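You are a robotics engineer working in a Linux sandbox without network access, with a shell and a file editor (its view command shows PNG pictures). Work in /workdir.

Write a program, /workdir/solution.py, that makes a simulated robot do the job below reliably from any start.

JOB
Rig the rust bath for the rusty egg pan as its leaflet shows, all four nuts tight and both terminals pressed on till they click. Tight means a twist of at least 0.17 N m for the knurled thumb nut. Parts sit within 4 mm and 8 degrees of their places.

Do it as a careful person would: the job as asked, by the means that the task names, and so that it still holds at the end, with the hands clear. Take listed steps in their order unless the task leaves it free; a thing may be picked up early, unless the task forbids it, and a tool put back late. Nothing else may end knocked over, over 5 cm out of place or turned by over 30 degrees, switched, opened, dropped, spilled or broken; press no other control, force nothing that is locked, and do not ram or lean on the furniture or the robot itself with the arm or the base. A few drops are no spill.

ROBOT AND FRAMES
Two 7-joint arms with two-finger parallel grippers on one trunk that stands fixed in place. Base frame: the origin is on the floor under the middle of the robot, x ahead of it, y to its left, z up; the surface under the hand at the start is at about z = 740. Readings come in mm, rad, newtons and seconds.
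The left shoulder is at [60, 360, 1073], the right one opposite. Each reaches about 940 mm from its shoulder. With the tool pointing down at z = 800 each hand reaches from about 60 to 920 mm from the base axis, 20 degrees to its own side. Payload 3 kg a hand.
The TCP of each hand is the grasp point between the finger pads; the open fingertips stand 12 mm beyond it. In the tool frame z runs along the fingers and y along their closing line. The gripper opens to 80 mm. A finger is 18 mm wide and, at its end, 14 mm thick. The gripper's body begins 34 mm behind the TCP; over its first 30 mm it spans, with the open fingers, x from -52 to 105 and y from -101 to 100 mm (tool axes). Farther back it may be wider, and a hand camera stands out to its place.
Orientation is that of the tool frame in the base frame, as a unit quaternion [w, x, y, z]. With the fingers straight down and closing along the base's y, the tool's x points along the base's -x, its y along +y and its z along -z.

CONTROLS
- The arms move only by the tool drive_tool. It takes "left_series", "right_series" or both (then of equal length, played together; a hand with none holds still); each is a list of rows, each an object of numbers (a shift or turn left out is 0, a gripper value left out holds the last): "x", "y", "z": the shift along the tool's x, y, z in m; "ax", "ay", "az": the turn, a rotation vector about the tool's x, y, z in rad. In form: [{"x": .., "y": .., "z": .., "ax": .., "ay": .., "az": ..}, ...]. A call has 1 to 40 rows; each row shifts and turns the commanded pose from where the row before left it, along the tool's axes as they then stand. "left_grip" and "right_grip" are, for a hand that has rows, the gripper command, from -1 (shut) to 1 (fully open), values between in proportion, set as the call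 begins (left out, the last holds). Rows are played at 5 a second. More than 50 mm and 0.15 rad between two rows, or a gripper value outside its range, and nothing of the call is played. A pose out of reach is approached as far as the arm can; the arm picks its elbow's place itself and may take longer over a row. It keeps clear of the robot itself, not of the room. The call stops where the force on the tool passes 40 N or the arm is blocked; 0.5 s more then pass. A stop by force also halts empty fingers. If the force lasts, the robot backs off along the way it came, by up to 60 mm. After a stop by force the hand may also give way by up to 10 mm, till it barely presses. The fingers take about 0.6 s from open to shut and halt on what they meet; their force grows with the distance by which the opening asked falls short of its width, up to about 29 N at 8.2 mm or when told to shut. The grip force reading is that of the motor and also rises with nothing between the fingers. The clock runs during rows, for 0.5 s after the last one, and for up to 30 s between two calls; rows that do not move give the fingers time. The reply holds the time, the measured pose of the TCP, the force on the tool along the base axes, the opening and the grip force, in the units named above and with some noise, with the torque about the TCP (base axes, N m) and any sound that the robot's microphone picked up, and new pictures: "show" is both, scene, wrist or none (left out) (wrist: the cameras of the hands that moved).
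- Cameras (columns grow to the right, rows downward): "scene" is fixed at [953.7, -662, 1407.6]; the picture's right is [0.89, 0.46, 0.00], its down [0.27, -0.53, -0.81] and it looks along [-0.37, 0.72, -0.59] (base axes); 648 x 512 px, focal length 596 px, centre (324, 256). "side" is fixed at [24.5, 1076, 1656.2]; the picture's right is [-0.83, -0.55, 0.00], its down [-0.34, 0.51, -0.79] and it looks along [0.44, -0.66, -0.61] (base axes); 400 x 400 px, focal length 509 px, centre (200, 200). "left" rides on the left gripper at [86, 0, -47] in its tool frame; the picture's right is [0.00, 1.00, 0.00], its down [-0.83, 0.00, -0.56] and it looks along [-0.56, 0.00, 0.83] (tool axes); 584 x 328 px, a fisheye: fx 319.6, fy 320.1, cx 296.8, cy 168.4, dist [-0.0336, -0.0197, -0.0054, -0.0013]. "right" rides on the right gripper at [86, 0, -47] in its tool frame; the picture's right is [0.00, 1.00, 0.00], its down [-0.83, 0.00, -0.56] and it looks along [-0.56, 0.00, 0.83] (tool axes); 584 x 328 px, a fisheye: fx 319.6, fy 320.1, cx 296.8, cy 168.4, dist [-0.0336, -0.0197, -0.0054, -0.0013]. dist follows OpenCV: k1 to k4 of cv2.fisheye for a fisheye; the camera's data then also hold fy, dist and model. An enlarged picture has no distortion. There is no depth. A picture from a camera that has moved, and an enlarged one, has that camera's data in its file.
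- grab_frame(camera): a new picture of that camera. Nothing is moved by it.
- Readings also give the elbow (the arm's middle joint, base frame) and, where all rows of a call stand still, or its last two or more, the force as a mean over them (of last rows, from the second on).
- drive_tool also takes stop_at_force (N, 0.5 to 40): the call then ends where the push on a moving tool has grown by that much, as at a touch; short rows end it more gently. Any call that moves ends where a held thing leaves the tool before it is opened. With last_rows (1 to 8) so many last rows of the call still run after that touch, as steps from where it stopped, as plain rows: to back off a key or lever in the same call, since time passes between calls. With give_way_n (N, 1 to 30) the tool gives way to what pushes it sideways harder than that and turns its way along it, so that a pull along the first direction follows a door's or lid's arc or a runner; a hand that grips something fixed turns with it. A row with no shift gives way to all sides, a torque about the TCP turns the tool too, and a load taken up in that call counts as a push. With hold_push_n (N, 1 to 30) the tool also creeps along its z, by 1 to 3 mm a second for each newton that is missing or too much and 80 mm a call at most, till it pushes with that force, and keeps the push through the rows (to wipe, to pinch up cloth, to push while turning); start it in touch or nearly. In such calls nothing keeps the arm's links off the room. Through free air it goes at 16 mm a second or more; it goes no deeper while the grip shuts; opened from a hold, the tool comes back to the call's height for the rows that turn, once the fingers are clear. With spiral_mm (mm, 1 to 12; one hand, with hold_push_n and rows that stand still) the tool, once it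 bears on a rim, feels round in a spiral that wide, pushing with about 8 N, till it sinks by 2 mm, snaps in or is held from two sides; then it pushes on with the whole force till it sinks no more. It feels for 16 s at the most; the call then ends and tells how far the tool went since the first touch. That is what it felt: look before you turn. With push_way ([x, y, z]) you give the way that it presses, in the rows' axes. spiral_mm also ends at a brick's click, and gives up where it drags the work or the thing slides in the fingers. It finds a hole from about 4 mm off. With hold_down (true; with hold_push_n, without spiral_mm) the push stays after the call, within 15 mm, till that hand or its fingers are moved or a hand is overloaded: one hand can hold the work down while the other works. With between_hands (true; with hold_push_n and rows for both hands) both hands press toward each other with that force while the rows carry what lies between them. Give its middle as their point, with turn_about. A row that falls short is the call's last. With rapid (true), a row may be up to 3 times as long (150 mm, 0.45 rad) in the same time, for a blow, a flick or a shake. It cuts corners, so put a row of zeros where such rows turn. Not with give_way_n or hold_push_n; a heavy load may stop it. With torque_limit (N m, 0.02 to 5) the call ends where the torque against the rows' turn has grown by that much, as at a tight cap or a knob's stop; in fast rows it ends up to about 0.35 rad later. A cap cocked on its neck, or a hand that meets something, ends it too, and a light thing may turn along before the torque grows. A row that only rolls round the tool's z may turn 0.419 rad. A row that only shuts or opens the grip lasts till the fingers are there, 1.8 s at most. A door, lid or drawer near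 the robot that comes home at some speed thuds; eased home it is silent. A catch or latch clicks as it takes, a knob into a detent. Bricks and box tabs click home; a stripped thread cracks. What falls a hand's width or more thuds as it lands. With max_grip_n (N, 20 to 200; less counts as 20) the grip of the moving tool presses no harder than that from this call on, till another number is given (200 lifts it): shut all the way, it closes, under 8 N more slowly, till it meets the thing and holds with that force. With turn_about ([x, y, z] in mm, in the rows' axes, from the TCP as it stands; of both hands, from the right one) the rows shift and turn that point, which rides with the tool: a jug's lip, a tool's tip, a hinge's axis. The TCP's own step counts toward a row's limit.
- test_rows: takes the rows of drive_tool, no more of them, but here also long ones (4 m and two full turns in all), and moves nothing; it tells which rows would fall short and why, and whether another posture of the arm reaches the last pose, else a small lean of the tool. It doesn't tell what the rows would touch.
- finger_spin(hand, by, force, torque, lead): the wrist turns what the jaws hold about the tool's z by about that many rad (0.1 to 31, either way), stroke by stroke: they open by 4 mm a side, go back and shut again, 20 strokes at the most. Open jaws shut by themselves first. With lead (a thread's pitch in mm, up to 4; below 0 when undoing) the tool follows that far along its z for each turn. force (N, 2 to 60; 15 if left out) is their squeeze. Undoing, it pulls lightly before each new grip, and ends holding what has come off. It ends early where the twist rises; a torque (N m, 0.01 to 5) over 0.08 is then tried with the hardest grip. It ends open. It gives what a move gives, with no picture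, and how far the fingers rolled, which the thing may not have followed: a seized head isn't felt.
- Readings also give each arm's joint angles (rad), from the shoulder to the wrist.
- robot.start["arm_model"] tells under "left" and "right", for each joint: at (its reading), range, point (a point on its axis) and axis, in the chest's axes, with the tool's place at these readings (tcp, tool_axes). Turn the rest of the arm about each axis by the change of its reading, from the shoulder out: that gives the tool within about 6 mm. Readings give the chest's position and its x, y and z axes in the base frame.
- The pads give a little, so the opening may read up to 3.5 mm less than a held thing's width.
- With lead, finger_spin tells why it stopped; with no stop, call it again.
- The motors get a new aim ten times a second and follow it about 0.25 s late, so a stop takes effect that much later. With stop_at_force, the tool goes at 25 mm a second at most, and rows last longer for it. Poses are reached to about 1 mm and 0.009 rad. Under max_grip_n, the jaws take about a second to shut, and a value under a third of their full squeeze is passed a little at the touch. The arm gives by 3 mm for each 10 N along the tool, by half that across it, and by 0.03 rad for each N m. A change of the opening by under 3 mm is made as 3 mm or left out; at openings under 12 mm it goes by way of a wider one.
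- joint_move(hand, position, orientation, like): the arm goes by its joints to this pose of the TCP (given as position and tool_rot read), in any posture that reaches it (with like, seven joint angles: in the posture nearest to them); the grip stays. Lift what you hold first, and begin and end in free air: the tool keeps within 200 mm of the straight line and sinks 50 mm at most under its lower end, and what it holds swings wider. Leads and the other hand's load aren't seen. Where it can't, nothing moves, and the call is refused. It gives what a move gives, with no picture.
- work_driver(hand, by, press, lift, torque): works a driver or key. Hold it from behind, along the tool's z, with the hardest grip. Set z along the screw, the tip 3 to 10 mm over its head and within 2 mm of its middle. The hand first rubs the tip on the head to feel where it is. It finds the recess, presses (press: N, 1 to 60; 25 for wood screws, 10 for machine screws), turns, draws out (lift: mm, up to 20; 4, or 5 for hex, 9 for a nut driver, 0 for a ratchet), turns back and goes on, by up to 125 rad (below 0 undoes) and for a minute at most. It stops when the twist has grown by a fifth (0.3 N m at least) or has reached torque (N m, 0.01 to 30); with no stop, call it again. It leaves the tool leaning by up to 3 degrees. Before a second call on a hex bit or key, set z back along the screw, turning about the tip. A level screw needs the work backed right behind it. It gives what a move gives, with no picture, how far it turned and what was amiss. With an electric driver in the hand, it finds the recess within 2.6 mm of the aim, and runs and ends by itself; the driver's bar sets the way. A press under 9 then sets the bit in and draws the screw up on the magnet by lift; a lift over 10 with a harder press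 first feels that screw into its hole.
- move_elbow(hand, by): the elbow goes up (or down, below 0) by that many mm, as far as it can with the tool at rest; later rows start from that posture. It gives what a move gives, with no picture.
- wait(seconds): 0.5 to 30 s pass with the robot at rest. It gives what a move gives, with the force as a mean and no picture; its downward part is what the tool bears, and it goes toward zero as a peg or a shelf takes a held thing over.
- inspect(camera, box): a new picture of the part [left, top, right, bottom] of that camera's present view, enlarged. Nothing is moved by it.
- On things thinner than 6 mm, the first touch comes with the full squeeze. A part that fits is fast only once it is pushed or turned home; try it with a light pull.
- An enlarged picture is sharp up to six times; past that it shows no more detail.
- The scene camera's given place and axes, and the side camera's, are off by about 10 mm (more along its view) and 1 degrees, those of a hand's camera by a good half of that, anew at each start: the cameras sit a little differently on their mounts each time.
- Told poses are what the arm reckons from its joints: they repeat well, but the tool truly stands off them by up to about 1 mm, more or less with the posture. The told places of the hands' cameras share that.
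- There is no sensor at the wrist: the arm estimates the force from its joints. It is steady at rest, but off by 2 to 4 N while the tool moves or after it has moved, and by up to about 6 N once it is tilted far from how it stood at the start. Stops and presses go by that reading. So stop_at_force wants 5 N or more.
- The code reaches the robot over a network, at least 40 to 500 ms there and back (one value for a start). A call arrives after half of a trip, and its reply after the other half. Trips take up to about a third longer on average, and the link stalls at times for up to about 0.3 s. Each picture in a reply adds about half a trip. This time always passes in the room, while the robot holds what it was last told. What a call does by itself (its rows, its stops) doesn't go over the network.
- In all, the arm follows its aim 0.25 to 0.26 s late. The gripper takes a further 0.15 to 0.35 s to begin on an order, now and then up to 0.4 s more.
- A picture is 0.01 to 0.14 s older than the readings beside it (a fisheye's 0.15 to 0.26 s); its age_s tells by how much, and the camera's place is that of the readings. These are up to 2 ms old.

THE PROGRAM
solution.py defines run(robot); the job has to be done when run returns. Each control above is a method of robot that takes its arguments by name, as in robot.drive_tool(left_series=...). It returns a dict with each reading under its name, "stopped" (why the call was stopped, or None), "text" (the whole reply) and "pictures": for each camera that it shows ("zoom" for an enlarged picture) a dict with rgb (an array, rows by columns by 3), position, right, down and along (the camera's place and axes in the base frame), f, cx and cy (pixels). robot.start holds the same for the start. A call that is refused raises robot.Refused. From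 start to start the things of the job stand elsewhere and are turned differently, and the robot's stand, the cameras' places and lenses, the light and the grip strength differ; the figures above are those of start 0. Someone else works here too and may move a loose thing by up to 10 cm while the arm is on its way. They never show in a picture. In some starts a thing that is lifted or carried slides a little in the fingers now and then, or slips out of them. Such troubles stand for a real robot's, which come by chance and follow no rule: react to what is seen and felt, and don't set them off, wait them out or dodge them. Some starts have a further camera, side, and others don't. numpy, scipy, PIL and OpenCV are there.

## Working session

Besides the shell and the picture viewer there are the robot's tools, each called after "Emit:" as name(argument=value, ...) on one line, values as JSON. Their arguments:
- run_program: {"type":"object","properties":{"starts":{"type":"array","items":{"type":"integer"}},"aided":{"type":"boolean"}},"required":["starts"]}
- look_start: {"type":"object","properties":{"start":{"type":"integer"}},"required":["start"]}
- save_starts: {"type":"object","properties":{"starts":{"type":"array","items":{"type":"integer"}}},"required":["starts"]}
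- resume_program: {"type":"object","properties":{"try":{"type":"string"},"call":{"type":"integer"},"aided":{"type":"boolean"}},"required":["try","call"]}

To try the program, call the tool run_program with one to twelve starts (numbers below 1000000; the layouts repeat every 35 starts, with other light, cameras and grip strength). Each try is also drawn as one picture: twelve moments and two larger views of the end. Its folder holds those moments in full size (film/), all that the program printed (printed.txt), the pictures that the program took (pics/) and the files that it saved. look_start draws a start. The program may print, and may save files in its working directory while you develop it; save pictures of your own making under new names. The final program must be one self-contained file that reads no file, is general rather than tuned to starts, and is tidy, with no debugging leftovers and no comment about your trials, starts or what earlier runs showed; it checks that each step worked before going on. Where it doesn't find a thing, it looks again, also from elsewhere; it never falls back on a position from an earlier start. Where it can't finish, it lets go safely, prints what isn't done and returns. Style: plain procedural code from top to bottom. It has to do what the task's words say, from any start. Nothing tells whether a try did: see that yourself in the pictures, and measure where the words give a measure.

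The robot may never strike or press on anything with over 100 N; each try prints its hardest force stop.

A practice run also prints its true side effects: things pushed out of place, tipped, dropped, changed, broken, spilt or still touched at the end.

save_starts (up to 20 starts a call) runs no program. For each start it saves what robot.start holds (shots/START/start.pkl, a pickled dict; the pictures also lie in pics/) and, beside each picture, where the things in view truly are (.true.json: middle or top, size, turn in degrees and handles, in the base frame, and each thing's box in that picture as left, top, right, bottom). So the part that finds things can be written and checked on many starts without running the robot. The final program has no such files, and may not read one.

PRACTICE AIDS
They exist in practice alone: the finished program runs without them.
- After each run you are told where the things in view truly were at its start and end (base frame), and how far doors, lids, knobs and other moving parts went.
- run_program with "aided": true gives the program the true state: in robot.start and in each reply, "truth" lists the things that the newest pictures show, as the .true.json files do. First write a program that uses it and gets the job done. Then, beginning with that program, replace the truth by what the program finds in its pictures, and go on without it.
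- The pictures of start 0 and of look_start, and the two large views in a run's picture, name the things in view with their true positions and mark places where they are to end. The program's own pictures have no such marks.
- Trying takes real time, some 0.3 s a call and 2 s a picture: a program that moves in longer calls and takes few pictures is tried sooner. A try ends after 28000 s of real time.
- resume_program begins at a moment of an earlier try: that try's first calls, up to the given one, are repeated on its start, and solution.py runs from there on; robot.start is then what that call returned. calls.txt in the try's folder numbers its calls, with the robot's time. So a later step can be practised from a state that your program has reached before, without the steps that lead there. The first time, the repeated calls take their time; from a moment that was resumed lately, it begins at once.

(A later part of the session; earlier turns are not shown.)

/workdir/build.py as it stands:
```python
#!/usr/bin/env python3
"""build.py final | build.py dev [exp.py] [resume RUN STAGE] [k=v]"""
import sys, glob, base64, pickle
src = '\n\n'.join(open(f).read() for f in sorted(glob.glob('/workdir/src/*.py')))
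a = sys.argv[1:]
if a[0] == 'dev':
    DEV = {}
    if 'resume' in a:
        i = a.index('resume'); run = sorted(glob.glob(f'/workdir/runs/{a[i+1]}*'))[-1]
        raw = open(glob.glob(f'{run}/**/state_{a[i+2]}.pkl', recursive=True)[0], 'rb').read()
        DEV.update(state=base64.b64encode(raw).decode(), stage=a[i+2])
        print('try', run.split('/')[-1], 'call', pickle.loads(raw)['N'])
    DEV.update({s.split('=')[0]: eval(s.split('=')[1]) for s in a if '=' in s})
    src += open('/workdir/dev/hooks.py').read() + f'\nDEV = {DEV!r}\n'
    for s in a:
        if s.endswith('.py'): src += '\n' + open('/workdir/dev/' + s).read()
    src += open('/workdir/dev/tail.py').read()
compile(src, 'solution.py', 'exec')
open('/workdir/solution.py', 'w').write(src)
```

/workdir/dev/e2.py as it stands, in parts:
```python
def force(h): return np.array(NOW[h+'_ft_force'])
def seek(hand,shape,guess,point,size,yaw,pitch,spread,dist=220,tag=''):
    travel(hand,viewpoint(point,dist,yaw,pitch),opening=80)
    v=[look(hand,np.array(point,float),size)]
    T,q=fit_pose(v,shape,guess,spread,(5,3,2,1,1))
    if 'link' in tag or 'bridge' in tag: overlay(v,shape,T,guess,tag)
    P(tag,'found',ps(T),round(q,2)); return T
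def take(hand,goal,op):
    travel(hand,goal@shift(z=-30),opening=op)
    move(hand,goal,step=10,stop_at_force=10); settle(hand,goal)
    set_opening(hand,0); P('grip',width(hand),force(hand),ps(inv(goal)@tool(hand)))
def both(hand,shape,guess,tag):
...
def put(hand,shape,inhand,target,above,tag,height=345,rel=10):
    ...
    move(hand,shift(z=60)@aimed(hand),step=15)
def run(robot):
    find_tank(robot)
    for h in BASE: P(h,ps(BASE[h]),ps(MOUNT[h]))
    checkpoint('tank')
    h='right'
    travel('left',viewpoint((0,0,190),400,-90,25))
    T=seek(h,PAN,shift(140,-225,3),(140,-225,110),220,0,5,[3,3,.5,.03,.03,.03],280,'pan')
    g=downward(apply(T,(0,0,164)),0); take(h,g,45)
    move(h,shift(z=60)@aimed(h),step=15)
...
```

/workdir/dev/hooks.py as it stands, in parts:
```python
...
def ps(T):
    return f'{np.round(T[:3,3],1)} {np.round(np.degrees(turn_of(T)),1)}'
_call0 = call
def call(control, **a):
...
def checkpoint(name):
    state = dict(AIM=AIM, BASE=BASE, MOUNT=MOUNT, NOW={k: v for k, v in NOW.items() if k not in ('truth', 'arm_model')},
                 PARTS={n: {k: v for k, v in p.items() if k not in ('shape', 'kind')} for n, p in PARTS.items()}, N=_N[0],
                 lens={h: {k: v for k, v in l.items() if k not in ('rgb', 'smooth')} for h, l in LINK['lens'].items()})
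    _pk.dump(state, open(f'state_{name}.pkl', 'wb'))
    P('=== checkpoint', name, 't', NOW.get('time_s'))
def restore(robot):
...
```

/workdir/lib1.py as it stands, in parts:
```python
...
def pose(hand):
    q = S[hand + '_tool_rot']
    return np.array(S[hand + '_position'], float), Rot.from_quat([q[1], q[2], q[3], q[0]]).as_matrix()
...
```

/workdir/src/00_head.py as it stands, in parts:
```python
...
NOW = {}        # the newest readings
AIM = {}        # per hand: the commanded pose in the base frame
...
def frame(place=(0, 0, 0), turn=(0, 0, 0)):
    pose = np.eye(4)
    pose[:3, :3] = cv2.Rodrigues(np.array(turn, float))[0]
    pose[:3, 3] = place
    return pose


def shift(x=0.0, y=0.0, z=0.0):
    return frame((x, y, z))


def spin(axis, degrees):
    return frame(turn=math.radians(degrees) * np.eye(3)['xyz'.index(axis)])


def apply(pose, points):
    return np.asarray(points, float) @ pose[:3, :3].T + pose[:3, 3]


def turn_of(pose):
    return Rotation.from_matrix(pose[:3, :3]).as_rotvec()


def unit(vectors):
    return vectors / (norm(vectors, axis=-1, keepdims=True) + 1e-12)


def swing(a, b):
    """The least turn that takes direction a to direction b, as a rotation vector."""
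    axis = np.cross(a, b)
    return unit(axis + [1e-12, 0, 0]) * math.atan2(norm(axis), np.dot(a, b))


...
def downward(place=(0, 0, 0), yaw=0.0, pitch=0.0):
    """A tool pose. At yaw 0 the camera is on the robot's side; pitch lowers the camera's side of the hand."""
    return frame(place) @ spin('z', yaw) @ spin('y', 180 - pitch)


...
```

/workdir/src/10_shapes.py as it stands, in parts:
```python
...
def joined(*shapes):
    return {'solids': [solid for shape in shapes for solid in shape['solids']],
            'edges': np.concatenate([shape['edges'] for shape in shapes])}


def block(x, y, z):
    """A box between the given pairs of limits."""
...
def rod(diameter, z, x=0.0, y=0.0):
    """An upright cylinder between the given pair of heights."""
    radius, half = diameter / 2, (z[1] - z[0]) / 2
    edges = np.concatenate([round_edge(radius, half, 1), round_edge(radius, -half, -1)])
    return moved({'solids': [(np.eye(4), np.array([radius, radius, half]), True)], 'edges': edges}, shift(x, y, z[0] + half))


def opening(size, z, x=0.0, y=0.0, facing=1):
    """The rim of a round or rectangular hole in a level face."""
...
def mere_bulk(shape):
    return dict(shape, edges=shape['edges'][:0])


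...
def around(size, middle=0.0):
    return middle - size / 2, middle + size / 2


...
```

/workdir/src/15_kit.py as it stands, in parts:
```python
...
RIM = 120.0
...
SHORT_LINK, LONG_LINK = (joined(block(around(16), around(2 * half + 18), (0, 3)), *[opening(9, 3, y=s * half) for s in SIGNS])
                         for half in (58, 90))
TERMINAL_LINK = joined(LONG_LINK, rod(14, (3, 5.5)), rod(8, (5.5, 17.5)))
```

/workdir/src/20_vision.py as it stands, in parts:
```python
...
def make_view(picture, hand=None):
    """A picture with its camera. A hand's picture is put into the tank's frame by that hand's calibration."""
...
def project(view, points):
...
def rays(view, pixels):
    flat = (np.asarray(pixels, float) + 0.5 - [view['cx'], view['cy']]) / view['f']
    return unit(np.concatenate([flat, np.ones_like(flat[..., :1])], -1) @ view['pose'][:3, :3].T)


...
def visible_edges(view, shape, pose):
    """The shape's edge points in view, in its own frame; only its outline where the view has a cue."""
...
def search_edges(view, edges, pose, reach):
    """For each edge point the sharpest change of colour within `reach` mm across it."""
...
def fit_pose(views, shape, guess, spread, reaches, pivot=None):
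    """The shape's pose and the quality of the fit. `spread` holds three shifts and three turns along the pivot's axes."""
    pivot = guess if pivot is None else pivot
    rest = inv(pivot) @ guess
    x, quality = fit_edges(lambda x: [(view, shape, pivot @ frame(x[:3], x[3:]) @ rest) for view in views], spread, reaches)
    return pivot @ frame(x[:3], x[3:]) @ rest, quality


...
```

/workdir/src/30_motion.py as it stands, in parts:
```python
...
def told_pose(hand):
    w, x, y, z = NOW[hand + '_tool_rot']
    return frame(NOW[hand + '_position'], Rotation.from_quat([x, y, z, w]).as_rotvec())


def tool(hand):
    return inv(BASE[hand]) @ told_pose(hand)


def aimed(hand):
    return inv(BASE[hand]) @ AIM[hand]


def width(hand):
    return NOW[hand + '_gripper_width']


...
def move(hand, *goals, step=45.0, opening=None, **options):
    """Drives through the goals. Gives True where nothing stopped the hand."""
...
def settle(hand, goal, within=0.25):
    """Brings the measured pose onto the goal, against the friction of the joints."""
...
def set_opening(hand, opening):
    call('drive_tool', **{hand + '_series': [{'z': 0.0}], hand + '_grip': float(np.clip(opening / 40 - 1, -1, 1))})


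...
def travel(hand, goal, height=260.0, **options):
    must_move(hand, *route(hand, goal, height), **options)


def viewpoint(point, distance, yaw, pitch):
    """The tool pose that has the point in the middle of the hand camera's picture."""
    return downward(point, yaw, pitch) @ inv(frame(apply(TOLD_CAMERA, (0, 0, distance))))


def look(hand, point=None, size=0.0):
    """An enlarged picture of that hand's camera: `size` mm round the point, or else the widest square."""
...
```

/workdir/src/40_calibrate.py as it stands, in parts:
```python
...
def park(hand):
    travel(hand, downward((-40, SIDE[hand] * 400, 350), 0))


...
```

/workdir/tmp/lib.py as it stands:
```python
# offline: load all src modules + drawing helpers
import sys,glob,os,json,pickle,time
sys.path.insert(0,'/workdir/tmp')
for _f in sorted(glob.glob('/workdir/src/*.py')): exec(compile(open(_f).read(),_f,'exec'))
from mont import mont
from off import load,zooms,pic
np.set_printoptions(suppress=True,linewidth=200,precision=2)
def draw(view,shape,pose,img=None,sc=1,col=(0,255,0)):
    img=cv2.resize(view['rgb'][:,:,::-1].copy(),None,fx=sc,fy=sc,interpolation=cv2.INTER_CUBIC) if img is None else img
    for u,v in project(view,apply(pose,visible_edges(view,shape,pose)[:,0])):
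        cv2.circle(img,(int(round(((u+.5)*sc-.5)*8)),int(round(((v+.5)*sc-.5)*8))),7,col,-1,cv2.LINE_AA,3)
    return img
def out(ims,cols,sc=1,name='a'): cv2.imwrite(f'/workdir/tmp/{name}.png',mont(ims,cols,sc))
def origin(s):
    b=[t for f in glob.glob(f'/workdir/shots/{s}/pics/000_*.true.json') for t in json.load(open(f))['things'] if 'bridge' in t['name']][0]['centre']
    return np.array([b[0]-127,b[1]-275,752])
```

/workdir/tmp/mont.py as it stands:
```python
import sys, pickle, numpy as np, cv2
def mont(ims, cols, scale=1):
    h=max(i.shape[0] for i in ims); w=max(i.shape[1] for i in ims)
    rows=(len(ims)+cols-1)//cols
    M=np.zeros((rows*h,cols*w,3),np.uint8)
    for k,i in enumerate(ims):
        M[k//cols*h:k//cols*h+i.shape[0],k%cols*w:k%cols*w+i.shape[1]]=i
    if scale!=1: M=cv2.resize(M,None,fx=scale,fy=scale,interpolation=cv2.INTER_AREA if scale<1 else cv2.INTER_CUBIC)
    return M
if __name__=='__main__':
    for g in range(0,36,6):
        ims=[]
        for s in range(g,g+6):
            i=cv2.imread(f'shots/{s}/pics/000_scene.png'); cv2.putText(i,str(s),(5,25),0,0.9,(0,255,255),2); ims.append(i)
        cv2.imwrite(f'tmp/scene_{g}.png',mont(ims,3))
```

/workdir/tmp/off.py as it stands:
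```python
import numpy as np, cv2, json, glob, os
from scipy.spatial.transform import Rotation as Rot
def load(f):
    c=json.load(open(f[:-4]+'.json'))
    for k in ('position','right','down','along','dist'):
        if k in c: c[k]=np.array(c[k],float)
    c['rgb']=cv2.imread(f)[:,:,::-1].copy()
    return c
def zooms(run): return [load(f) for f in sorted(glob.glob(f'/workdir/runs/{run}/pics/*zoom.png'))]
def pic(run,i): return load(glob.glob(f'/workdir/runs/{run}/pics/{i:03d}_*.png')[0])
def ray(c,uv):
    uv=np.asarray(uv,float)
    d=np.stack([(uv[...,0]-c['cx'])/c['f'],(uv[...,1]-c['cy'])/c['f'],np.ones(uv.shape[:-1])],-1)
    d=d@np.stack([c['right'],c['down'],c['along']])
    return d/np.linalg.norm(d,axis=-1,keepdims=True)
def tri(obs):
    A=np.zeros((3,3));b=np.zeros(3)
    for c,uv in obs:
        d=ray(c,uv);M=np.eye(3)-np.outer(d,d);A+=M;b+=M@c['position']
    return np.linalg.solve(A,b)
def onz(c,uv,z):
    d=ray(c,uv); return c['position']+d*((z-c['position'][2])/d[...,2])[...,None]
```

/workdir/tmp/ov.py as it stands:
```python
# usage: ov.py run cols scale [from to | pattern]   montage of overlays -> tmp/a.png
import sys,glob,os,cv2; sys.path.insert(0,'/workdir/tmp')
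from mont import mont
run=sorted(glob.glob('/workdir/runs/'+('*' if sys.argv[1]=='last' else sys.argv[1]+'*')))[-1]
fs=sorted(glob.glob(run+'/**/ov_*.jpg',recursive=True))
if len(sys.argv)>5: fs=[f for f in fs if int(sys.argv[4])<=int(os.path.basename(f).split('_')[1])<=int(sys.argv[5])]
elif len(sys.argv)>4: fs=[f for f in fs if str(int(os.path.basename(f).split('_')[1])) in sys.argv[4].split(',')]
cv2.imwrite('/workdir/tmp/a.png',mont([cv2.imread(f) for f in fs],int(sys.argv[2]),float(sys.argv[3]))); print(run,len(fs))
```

View /workdir/tmp/a.png

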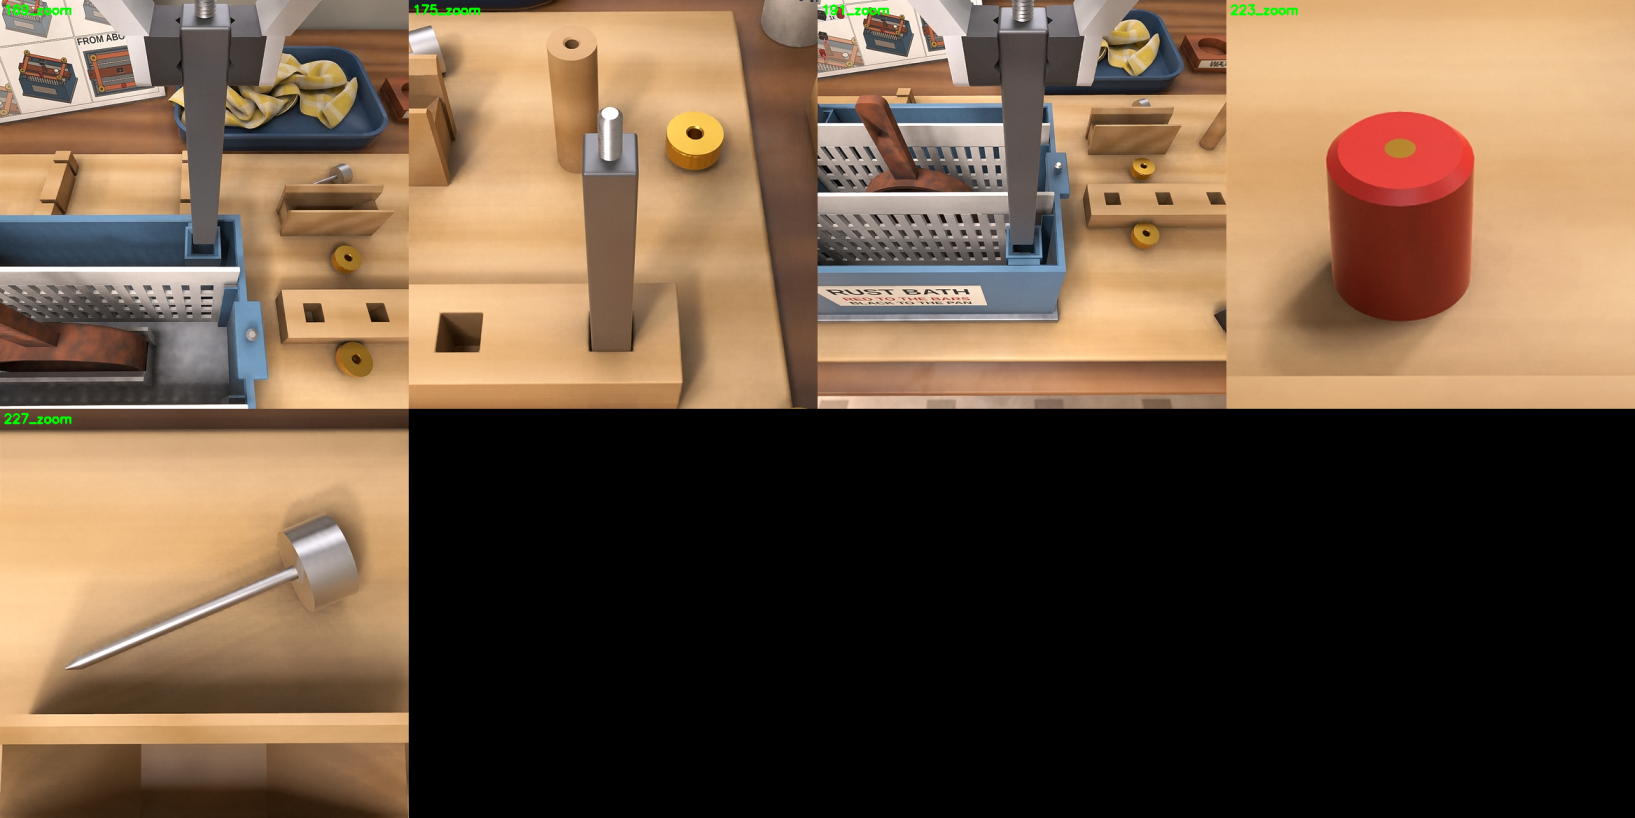

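```bash
cd /workdir; sed -n '18,40p' runs/011_start2/calls.txt | tr '\n' ';'; ls runs/011_start2/pics | grep png | head -24 | tr '\n' ' '; tail -2 runs/011_start2/calls.txt
cat >> tmp/lib.py <<'EOF'
def rundir(run): return sorted(glob.glob('/workdir/runs/'+('*' if run=='last' else run+'*')))[-1]
def shots(run):
    """call number -> (picture dict, readings)"""
    d=rundir(run); L=pickle.load(open(d+'/log.pkl','rb')); fs=sorted(glob.glob(d+'/pics/*_zoom.png'),key=lambda f:int(os.path.basename(f).split('_')[0]))
    R={};now={};k=0
    for n,c,a,r in L:
        now={**now,**r}
        if c=='inspect' and k<len(fs): R[n]=(fs[k],r['pictures']['zoom'],a['camera'],now); k+=1
    return R
def state(run,name):
    st=pickle.load(open(rundir(run)+f'/state_{name}.pkl','rb'))
    for k in ('BASE','MOUNT','AIM','NOW'): globals()[k].update(st[k])
    return st
def getview(S,n):
    f,p,h,now=S[n]; NOW.update(now)
    return make_view(dict(p,rgb=cv2.imread(f)[:,:,::-1].copy()),h)
def show(v,txt='',img=None):
    i=(v['rgb'][::-1,::-1,::-1] if img is None else img[::-1,::-1]).copy(); cv2.putText(i,str(txt),(5,20),0,0.6,(0,255,255),2); return i
EOF
cat > tmp/sv.py <<'EOF'
# sv.py run cols scale n1,n2,..|a-b  : pictures by my call number
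exec(open('/workdir/tmp/lib.py').read())
S=shots(sys.argv[1]); a=sys.argv[4]
ns=[n for n in S if int(a.split('-')[0])<=n<=int(a.split('-')[1])] if '-' in a else [int(i) for i in a.split(',')]
out([show({'rgb':cv2.imread(S[n][0])[:,:,::-1]},n) for n in ns],int(sys.argv[2]),float(sys.argv[3])); print(ns)
EOF
python3 tmp/sv.py 011 6 0.55 164-252
```

```text
18 34.4 s inspect;19 40.4 s drive_tool;20 44.3 s drive_tool;21 44.4 s inspect;22 46.4 s drive_tool;23 48.4 s drive_tool;24 49.4 s drive_tool;25 50.3 s drive_tool;26 51.3 s drive_tool;27 52.3 s drive_tool;28 53.7 s drive_tool;29 55.2 s drive_tool;30 58.8 s drive_tool;31 59.8 s drive_tool;32 60.8 s drive_tool;33 61.7 s drive_tool;34 62.7 s drive_tool;35 62.8 s inspect;36 62.9 s inspect;37 66.3 s drive_tool;38 67.7 s drive_tool;39 69.3 s drive_tool;40 72.6 s drive_tool;000_left.png 000_right.png 000_scene.png 000_side.png 003_zoom.png 006_zoom.png 008_zoom.png 011_zoom.png 015_zoom.png 018_zoom.png 020_zoom.png 023_zoom.png 027_zoom.png 044_zoom.png 045_zoom.png 055_zoom.png 072_zoom.png 073_zoom.png 080_zoom.png 097_zoom.png 098_zoom.png 107_zoom.png 123_zoom.png 124_zoom.png 252 464.2 s drive_tool
253 465.2 s drive_tool
[166, 169, 172, 175, 178, 181, 184, 188, 191, 194, 197, 201, 204, 207, 210, 214, 217, 220, 223, 227, 230, 244, 245, 250]
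```

View /workdir/tmp/a.png

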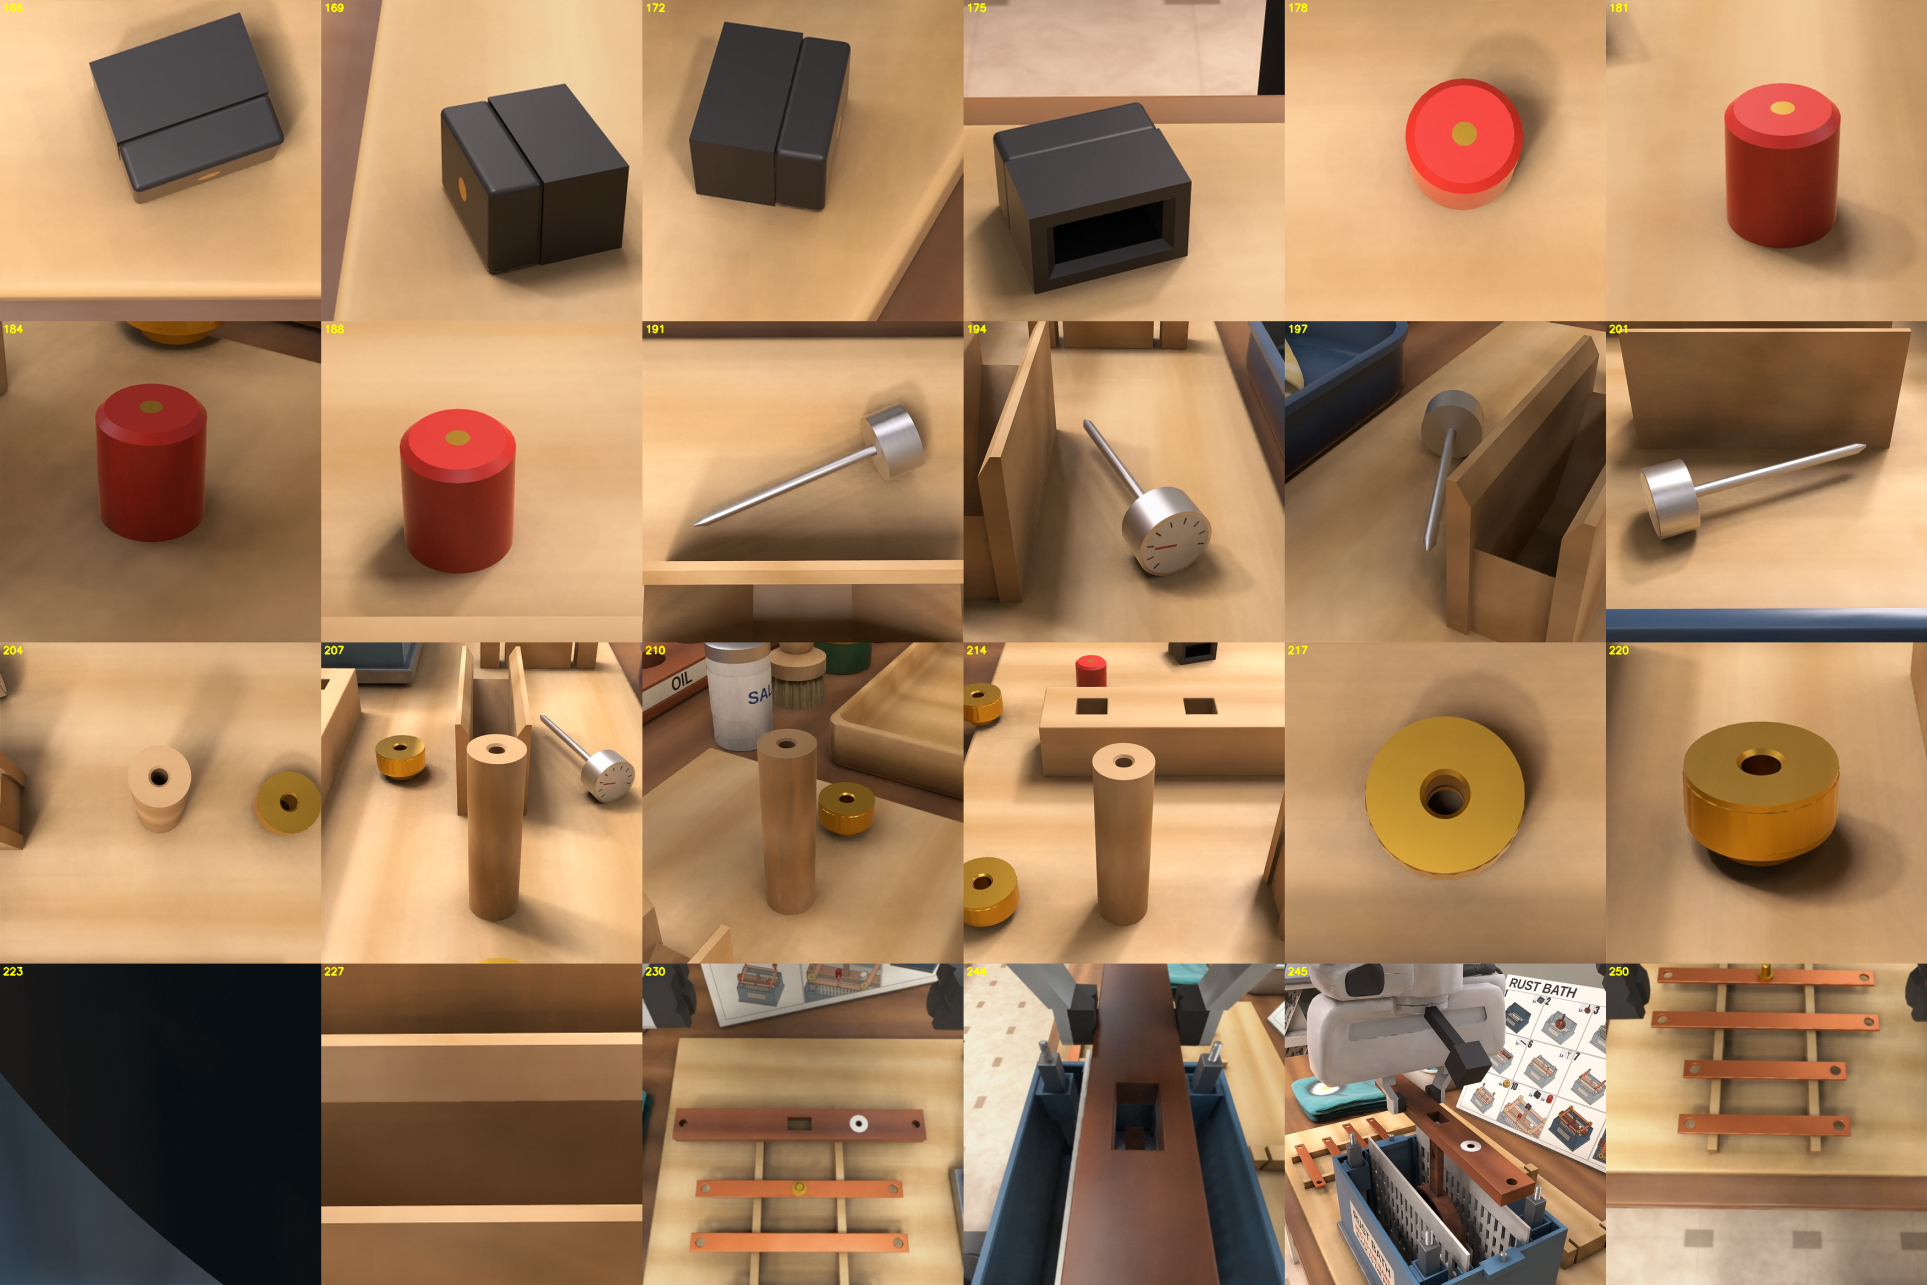

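```bash
cd /workdir; cat >> tmp/lib.py <<'EOF'
def plane(view,o,a,b,ra,rb,res,step=5,lab=10):
    s=np.arange(ra[0],ra[1],res)+res/2;t=np.arange(rb[1],rb[0],-res)-res/2
    P=np.array(o,float)+s[None,:,None]*np.array(a)+t[:,None,None]*np.array(b)
    uv=project(view,P).astype(np.float32)
    img=cv2.remap(view['rgb'][:,:,::-1].copy(),uv[...,0],uv[...,1],cv2.INTER_CUBIC)
    for k in np.arange(-1000,1000,step):
        c=int(round((k-ra[0])/res)); r=int(round((rb[1]-k)/res)); col=(0,255,255) if k%lab==0 else (255,255,255)
        if 0<=c<img.shape[1]:
            img[::5,c]=col
            if k%lab==0: cv2.putText(img,str(int(k)),(c+2,12),0,0.4,(0,255,0),1)
        if 0<=r<img.shape[0]:
            img[r,::5]=col
            if k%lab==0: cv2.putText(img,str(int(k)),(0,r-2),0,0.4,(0,255,0),1)
    return img
def tri(obs):
    A=np.zeros((3,3));b=np.zeros(3)
    for v,uv in obs:
        d=rays(v,uv);M=np.eye(3)-np.outer(d,d);A+=M;b+=M@v['pose'][:3,3]
    return np.linalg.solve(A,b)
def fitdims(views,make,dims,pose,spread,dspread,reaches=(4,3,2,1.5,1,1)):
    """alternate pose fit and least squares on dims (edge points matched by index)"""
    dims=np.array(dims,float); sp=np.r_[spread,dspread]
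    for reach in reaches:
        sh=make(*dims); F=[]
        for v in views:
            e=visible_edges(v,sh,pose)
            if len(e): F.append((v,e,search_edges(v,e,pose,reach)))
        def miss(y):
            T=pose@frame(y[:3],y[3:6]); s2=make(*(dims+y[6:])); r=[]
            for v,e,(sp_,ac,sc,w) in F:
                big=dict(v,blockers=[]); e2=visible_edges(big,s2,pose)
                d=((e[:,None,0]-e2[None,:,0])**2).sum(2)+((e[:,None,2:]-e2[None,:,2:])**2).sum((2,3))*4
                j=d.argmin(1); pts=np.where((d.min(1)<0.05)[:,None],e2[j,0],e[:,0])
                r.append(((project(v,apply(T,pts))-sp_)*ac).sum(1)/sc)
            return np.concatenate(r)
        w=np.concatenate([f[2][3] for f in F]); m=miss(sp*0)
        J=np.column_stack([(miss(np.eye(len(sp))[i]*sp[i]*.01)-m)*100 for i in range(len(sp))]); st=np.zeros(len(sp))
        for soft in (.6,.4,.25,.15,.15):
            nz=max(soft*reach,.12); t=w/(1+((m+J@st)/nz)**2)**2/(3*nz)**2
            st=-np.linalg.solve(J.T@(J*t[:,None])+np.eye(len(sp)),J.T@(t*m))
        y=st*sp; pose=pose@frame(y[:3],y[3:6]); dims=dims+y[6:]
    return pose,dims
def ps(T): return f'{np.round(T[:3,3],1)} {np.round(np.degrees(turn_of(T)),1)}'
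EOF
cat > tmp/t4.py <<'EOF'
exec(open('/workdir/tmp/lib.py').read())
S=shots('011'); state('011','anodes'); V={n:getview(S,n) for n in S if n>163}
def px(x,y,col,row): return (583-(x-col*321.2)/0.55, 583-(y-row*321.2)/0.55)
c=tri([(V[166],px(185,100,0,0)),(V[169],px(540,175,1,0)),(V[172],px(768,115,2,0))]); print('black',c)
r=tri([(V[178],px(1464,133,4,0)),(V[181],px(1782,107,5,0)),(V[184],px(151,406,0,1)),(V[188],px(457,437,1,1))]); print('red top',r)
tip=tri([(V[191],px(694,525,2,1)),(V[194],px(1084,420,3,1)),(V[201],px(1866,445,5,1))]); print('tip',tip)
dial=tri([(V[194],px(1176,545,3,1)),(V[191],px(919,434,2,1))]); print('dial',dial)
po=tri([(V[204],px(158,777,0,2)),(V[207],px(496,749,1,2)),(V[210],px(786,743,2,2)),(V[214],px(1123,761,3,2))]); print('post',po)
nu=tri([(V[217],px(1445,794,4,2)),(V[220],px(1761,762,5,2))]); print('nut',nu)
ims=[]
def go(name,ns,make,d,T,sp,ds):
    vs=[V[n] for n in ns]; T,d=fitdims(vs,make,d,T,sp,ds); print(name,ps(T),d,fit_pose(vs,make(*d),T,sp,(1,1))[1])
    ims.extend(show(v,name,draw(v,make(*d),T)) for v in vs[:4])
go('black',(166,169,172,175),lambda a,b,h,g,sa,sb:joined(block(around(a),around(b),(0,h)),opening((a,b),g),opening((sa,sb),0,facing=-1)),(16,25,20,13,10,19),frame((c[0],c[1],8))@spin('z',20)@spin('y',-90)@shift(z=-10),[3,3,3,.1,.1,.1],[2]*6)
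go('red',(178,181,184,188),lambda d,h,dt,ht,dd:joined(rod(d,(0,h)),opening(dt,ht),opening(dd,ht)),(17,19,14.5,20.5,3.6),shift(r[0],r[1],0),[3,3,1,.01,.01,0],[2]*5)
go('thermo',(191,194,197,201),lambda d,L,h,ds:joined(rod(d,(L,h)),rod(ds,(5,L))),(24,67,81,3.6),frame(tip,swing([0,0,1],unit(dial-tip))),[2,2,.2,.05,.05,0],[2]*4)
go('post',(204,207,210,214),lambda d,h,dh:joined(rod(d,(0,h)),opening(dh,h)),(18,po[2],6),shift(po[0],po[1],0),[2,2,.2,.001,.001,0],[2]*3)
go('nut',(217,220),lambda d,a,h,dc,dh:joined(rod(d,(a,h)),rod(dc,(0,a)),opening(dh,h)),(24,5,16,14,7.5),shift(nu[0],nu[1],0),[2,2,.2,.001,.001,0],[2]*5)
ims.append(plane(V[250],(0,275,14),(0,-1,0),(1,0,0),(-110,110),(-120,100),.377,10,20))
ims.append(plane(V[230],(0,275,14),(0,-1,0),(1,0,0),(-170,170),(-50,290),.583,10,20))
out(ims,5,.68)
EOF
python3 tmp/t4.py
```

```text
black [ -82.   -285.16    8.7 ]
red top [ -31.8  -353.31   21.75]
tip [ 170.35 -187.72   11.49]
dial [ 201.64 -265.53   13.83]
post [ 140.   -335.     71.62]
nut [  91.07 -235.32   15.9 ]
black [ -72.7 -281.5    8.6] [ 14.5 -89.8  14.8] [16.32 25.78 23.03 14.19  9.42 18.33] 0.7850741328808247
red [ -31.5 -353.3   -0. ] [-0.3  0.1 -0. ] [18.9  20.13 16.06 21.71  3.96] 0.7817796610169492
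thermo [ 170.7 -187.5   12.6] [84.1 34.5  0.6] [23.73 67.84 80.89  2.27] 0.7619458270434456
post [ 140.3 -334.9   -0.2] [-0. -0.  0.] [19.97 71.97  4.67] 0.7765077373667432
nut [  91.3 -235.2    0. ] [-0. -0. -0.] [26.13  5.1  15.99 13.3   7.97] 0.7777777777777778
```

View /workdir/tmp/a.png

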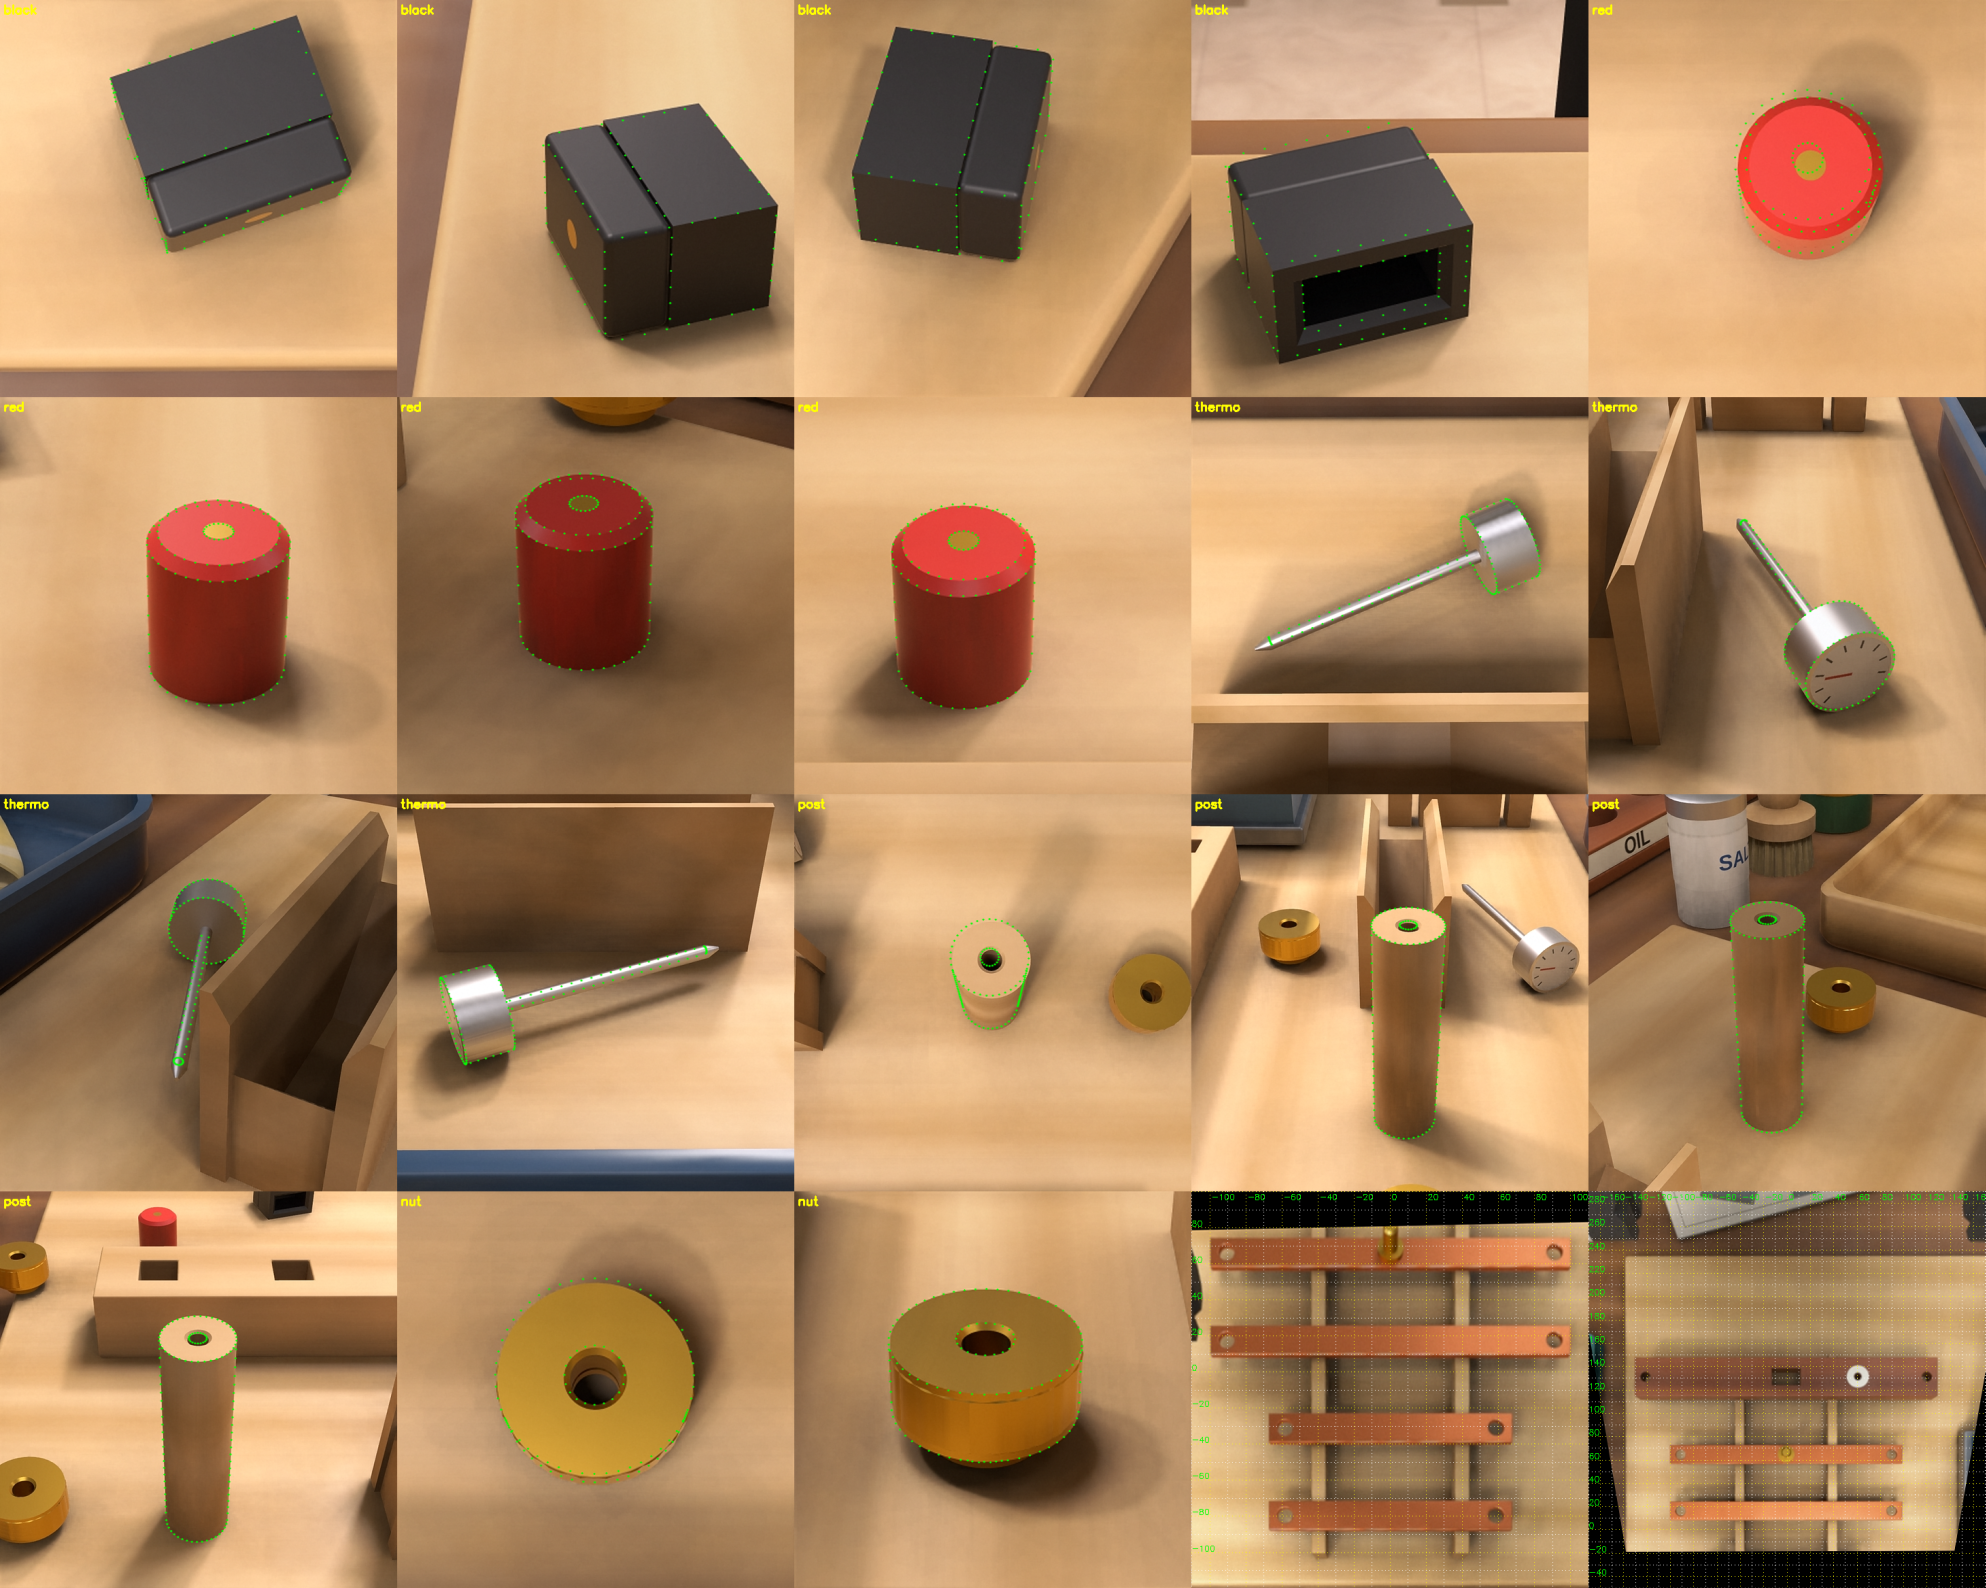

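```bash
cd /workdir; cat >> src/15_kit.py <<'EOF'
THERMOMETER = joined(rod(24, (68, 81)), rod(3.6, (5, 68)), mere_bulk(rod(1.5, (0, 5))))
NUT = joined(rod(25.5, (5, 16)), rod(14, (0, 5)), opening(8, 16), opening(8, 0, facing=-1))
RED_CAP = joined(rod(19, (0, 20.4)), mere_bulk(rod(15, (20, 21.8))), opening(16, 21.8), opening(4, 21.8), opening(9.5, 0, facing=-1))
BLACK_CAP = joined(block(around(16.2), around(25.6), (0, 22)), opening(4, 22), opening((11.5, 20.5), 0, facing=-1))
POST = shift(140, -335, 72)
EOF
python3 - <<'EOF'
s=open('/workdir/dev/e2.py').read()
open('/workdir/dev/common.py','w').write(s[:s.index('def run(')])
EOF
cat > dev/e3.py <<'EOF'
def run(robot):
    restore(robot)
    h='left'
    travel(h,viewpoint((0,0,103),265,40,-5),opening=80); a=look(h); call('wait',seconds=1); b=look(h)
    P('stale',cv2.phaseCorrelate(a['smooth'][200:,:,1].astype(float),b['smooth'][200:,:,1].astype(float)),ps(inv(a['pose'])@b['pose']))
    for shape,x,target,tag in ((SHORT_LINK,-80,shift(0,90,146)@spin('z',-90),'short link'),(SHORT_LINK,-32,shift(0,-90,146)@spin('z',-90),'short link'),(LONG_LINK,16,shift(58,0,149),'long link'),(TERMINAL_LINK,64,shift(-58,0,149),'terminal link')):
        T=seek(h,shape,shift(x,275,14),(x,275,17),230,0,-15,[3,3,.3,.002,.002,.03],260,tag)
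        G=downward((0,24,7.5),90,-15); take(h,T@G,34)
        move(h,shift(z=30)@aimed(h),step=15)
        put(h,shape,inv(G),target,20,tag,260,6)
    park(h)
    checkpoint('links')
    h='right'
    travel('left',viewpoint((0,0,160),400,-90,25))
    T=seek(h,NUT,shift(91,-235,0),(91,-235,10),60,0,0,[3,3,.3,.002,.002,0],160,'nut link')
    G=downward((0,0,16),0); take(h,T@G,40)
    move(h,shift(z=50)@aimed(h),step=15)
    goal=shift(-58,-90,160)@G
    travel(h,shift(z=6)@goal,height=240); settle(h,shift(z=6)@goal)
    both(h,NUT,tool(h)@inv(G),'nut link')
    ok=move(h,shift(z=-14)@aimed(h),step=2,stop_at_force=6); P('touch',ok,ps(tool(h)@inv(G)),force(h))
    look('left',np.array([-58,-90,160.]),70)
    checkpoint('nut')
    for k in range(4):
        r=call('finger_spin',hand=h,by=31,force=15,torque=0.25,lead=1.0); P('spin',ps(tool(h)@inv(G)),force(h),width(h),NOW['time_s'])
        look('left',np.array([-58,-90,160.]),70)
        if 'twist' in r['text'] and k>0: break
    AIM[h]=told_pose(h)
    move(h,shift(z=50)@aimed(h),step=15)
    T=seek(h,RED_CAP,shift(-31.5,-353,0),(-31.5,-353,10),60,0,0,[3,3,.3,.002,.002,0],160,'red link')
    G=downward((0,0,18),0); take(h,T@G,40)
    move(h,shift(z=50)@aimed(h),step=15)
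    goal=shift(-58,0,167)@G
    travel(h,shift(z=6)@goal,height=240); settle(h,shift(z=6)@goal)
    both(h,RED_CAP,tool(h)@inv(G),'red link')
    ok=move(h,shift(z=-22)@aimed(h),step=2,stop_at_force=6); P('touch',ok,ps(tool(h)@inv(G)),force(h))
    for f in (12,20,28):
        ok=move(h,shift(z=-15)@aimed(h),step=1,stop_at_force=8); P('press',f,ok,ps(tool(h)@inv(G)),force(h))
        if force(h)[2]>25: break
    set_opening(h,40); move(h,shift(z=50)@aimed(h),step=15)
    look('left',np.array([-58,0,160.]),70)
    checkpoint('red')
EOF
./build.py dev common.py e3.py resume 011 bridge
```

```text
try 011_start2 call 248
```

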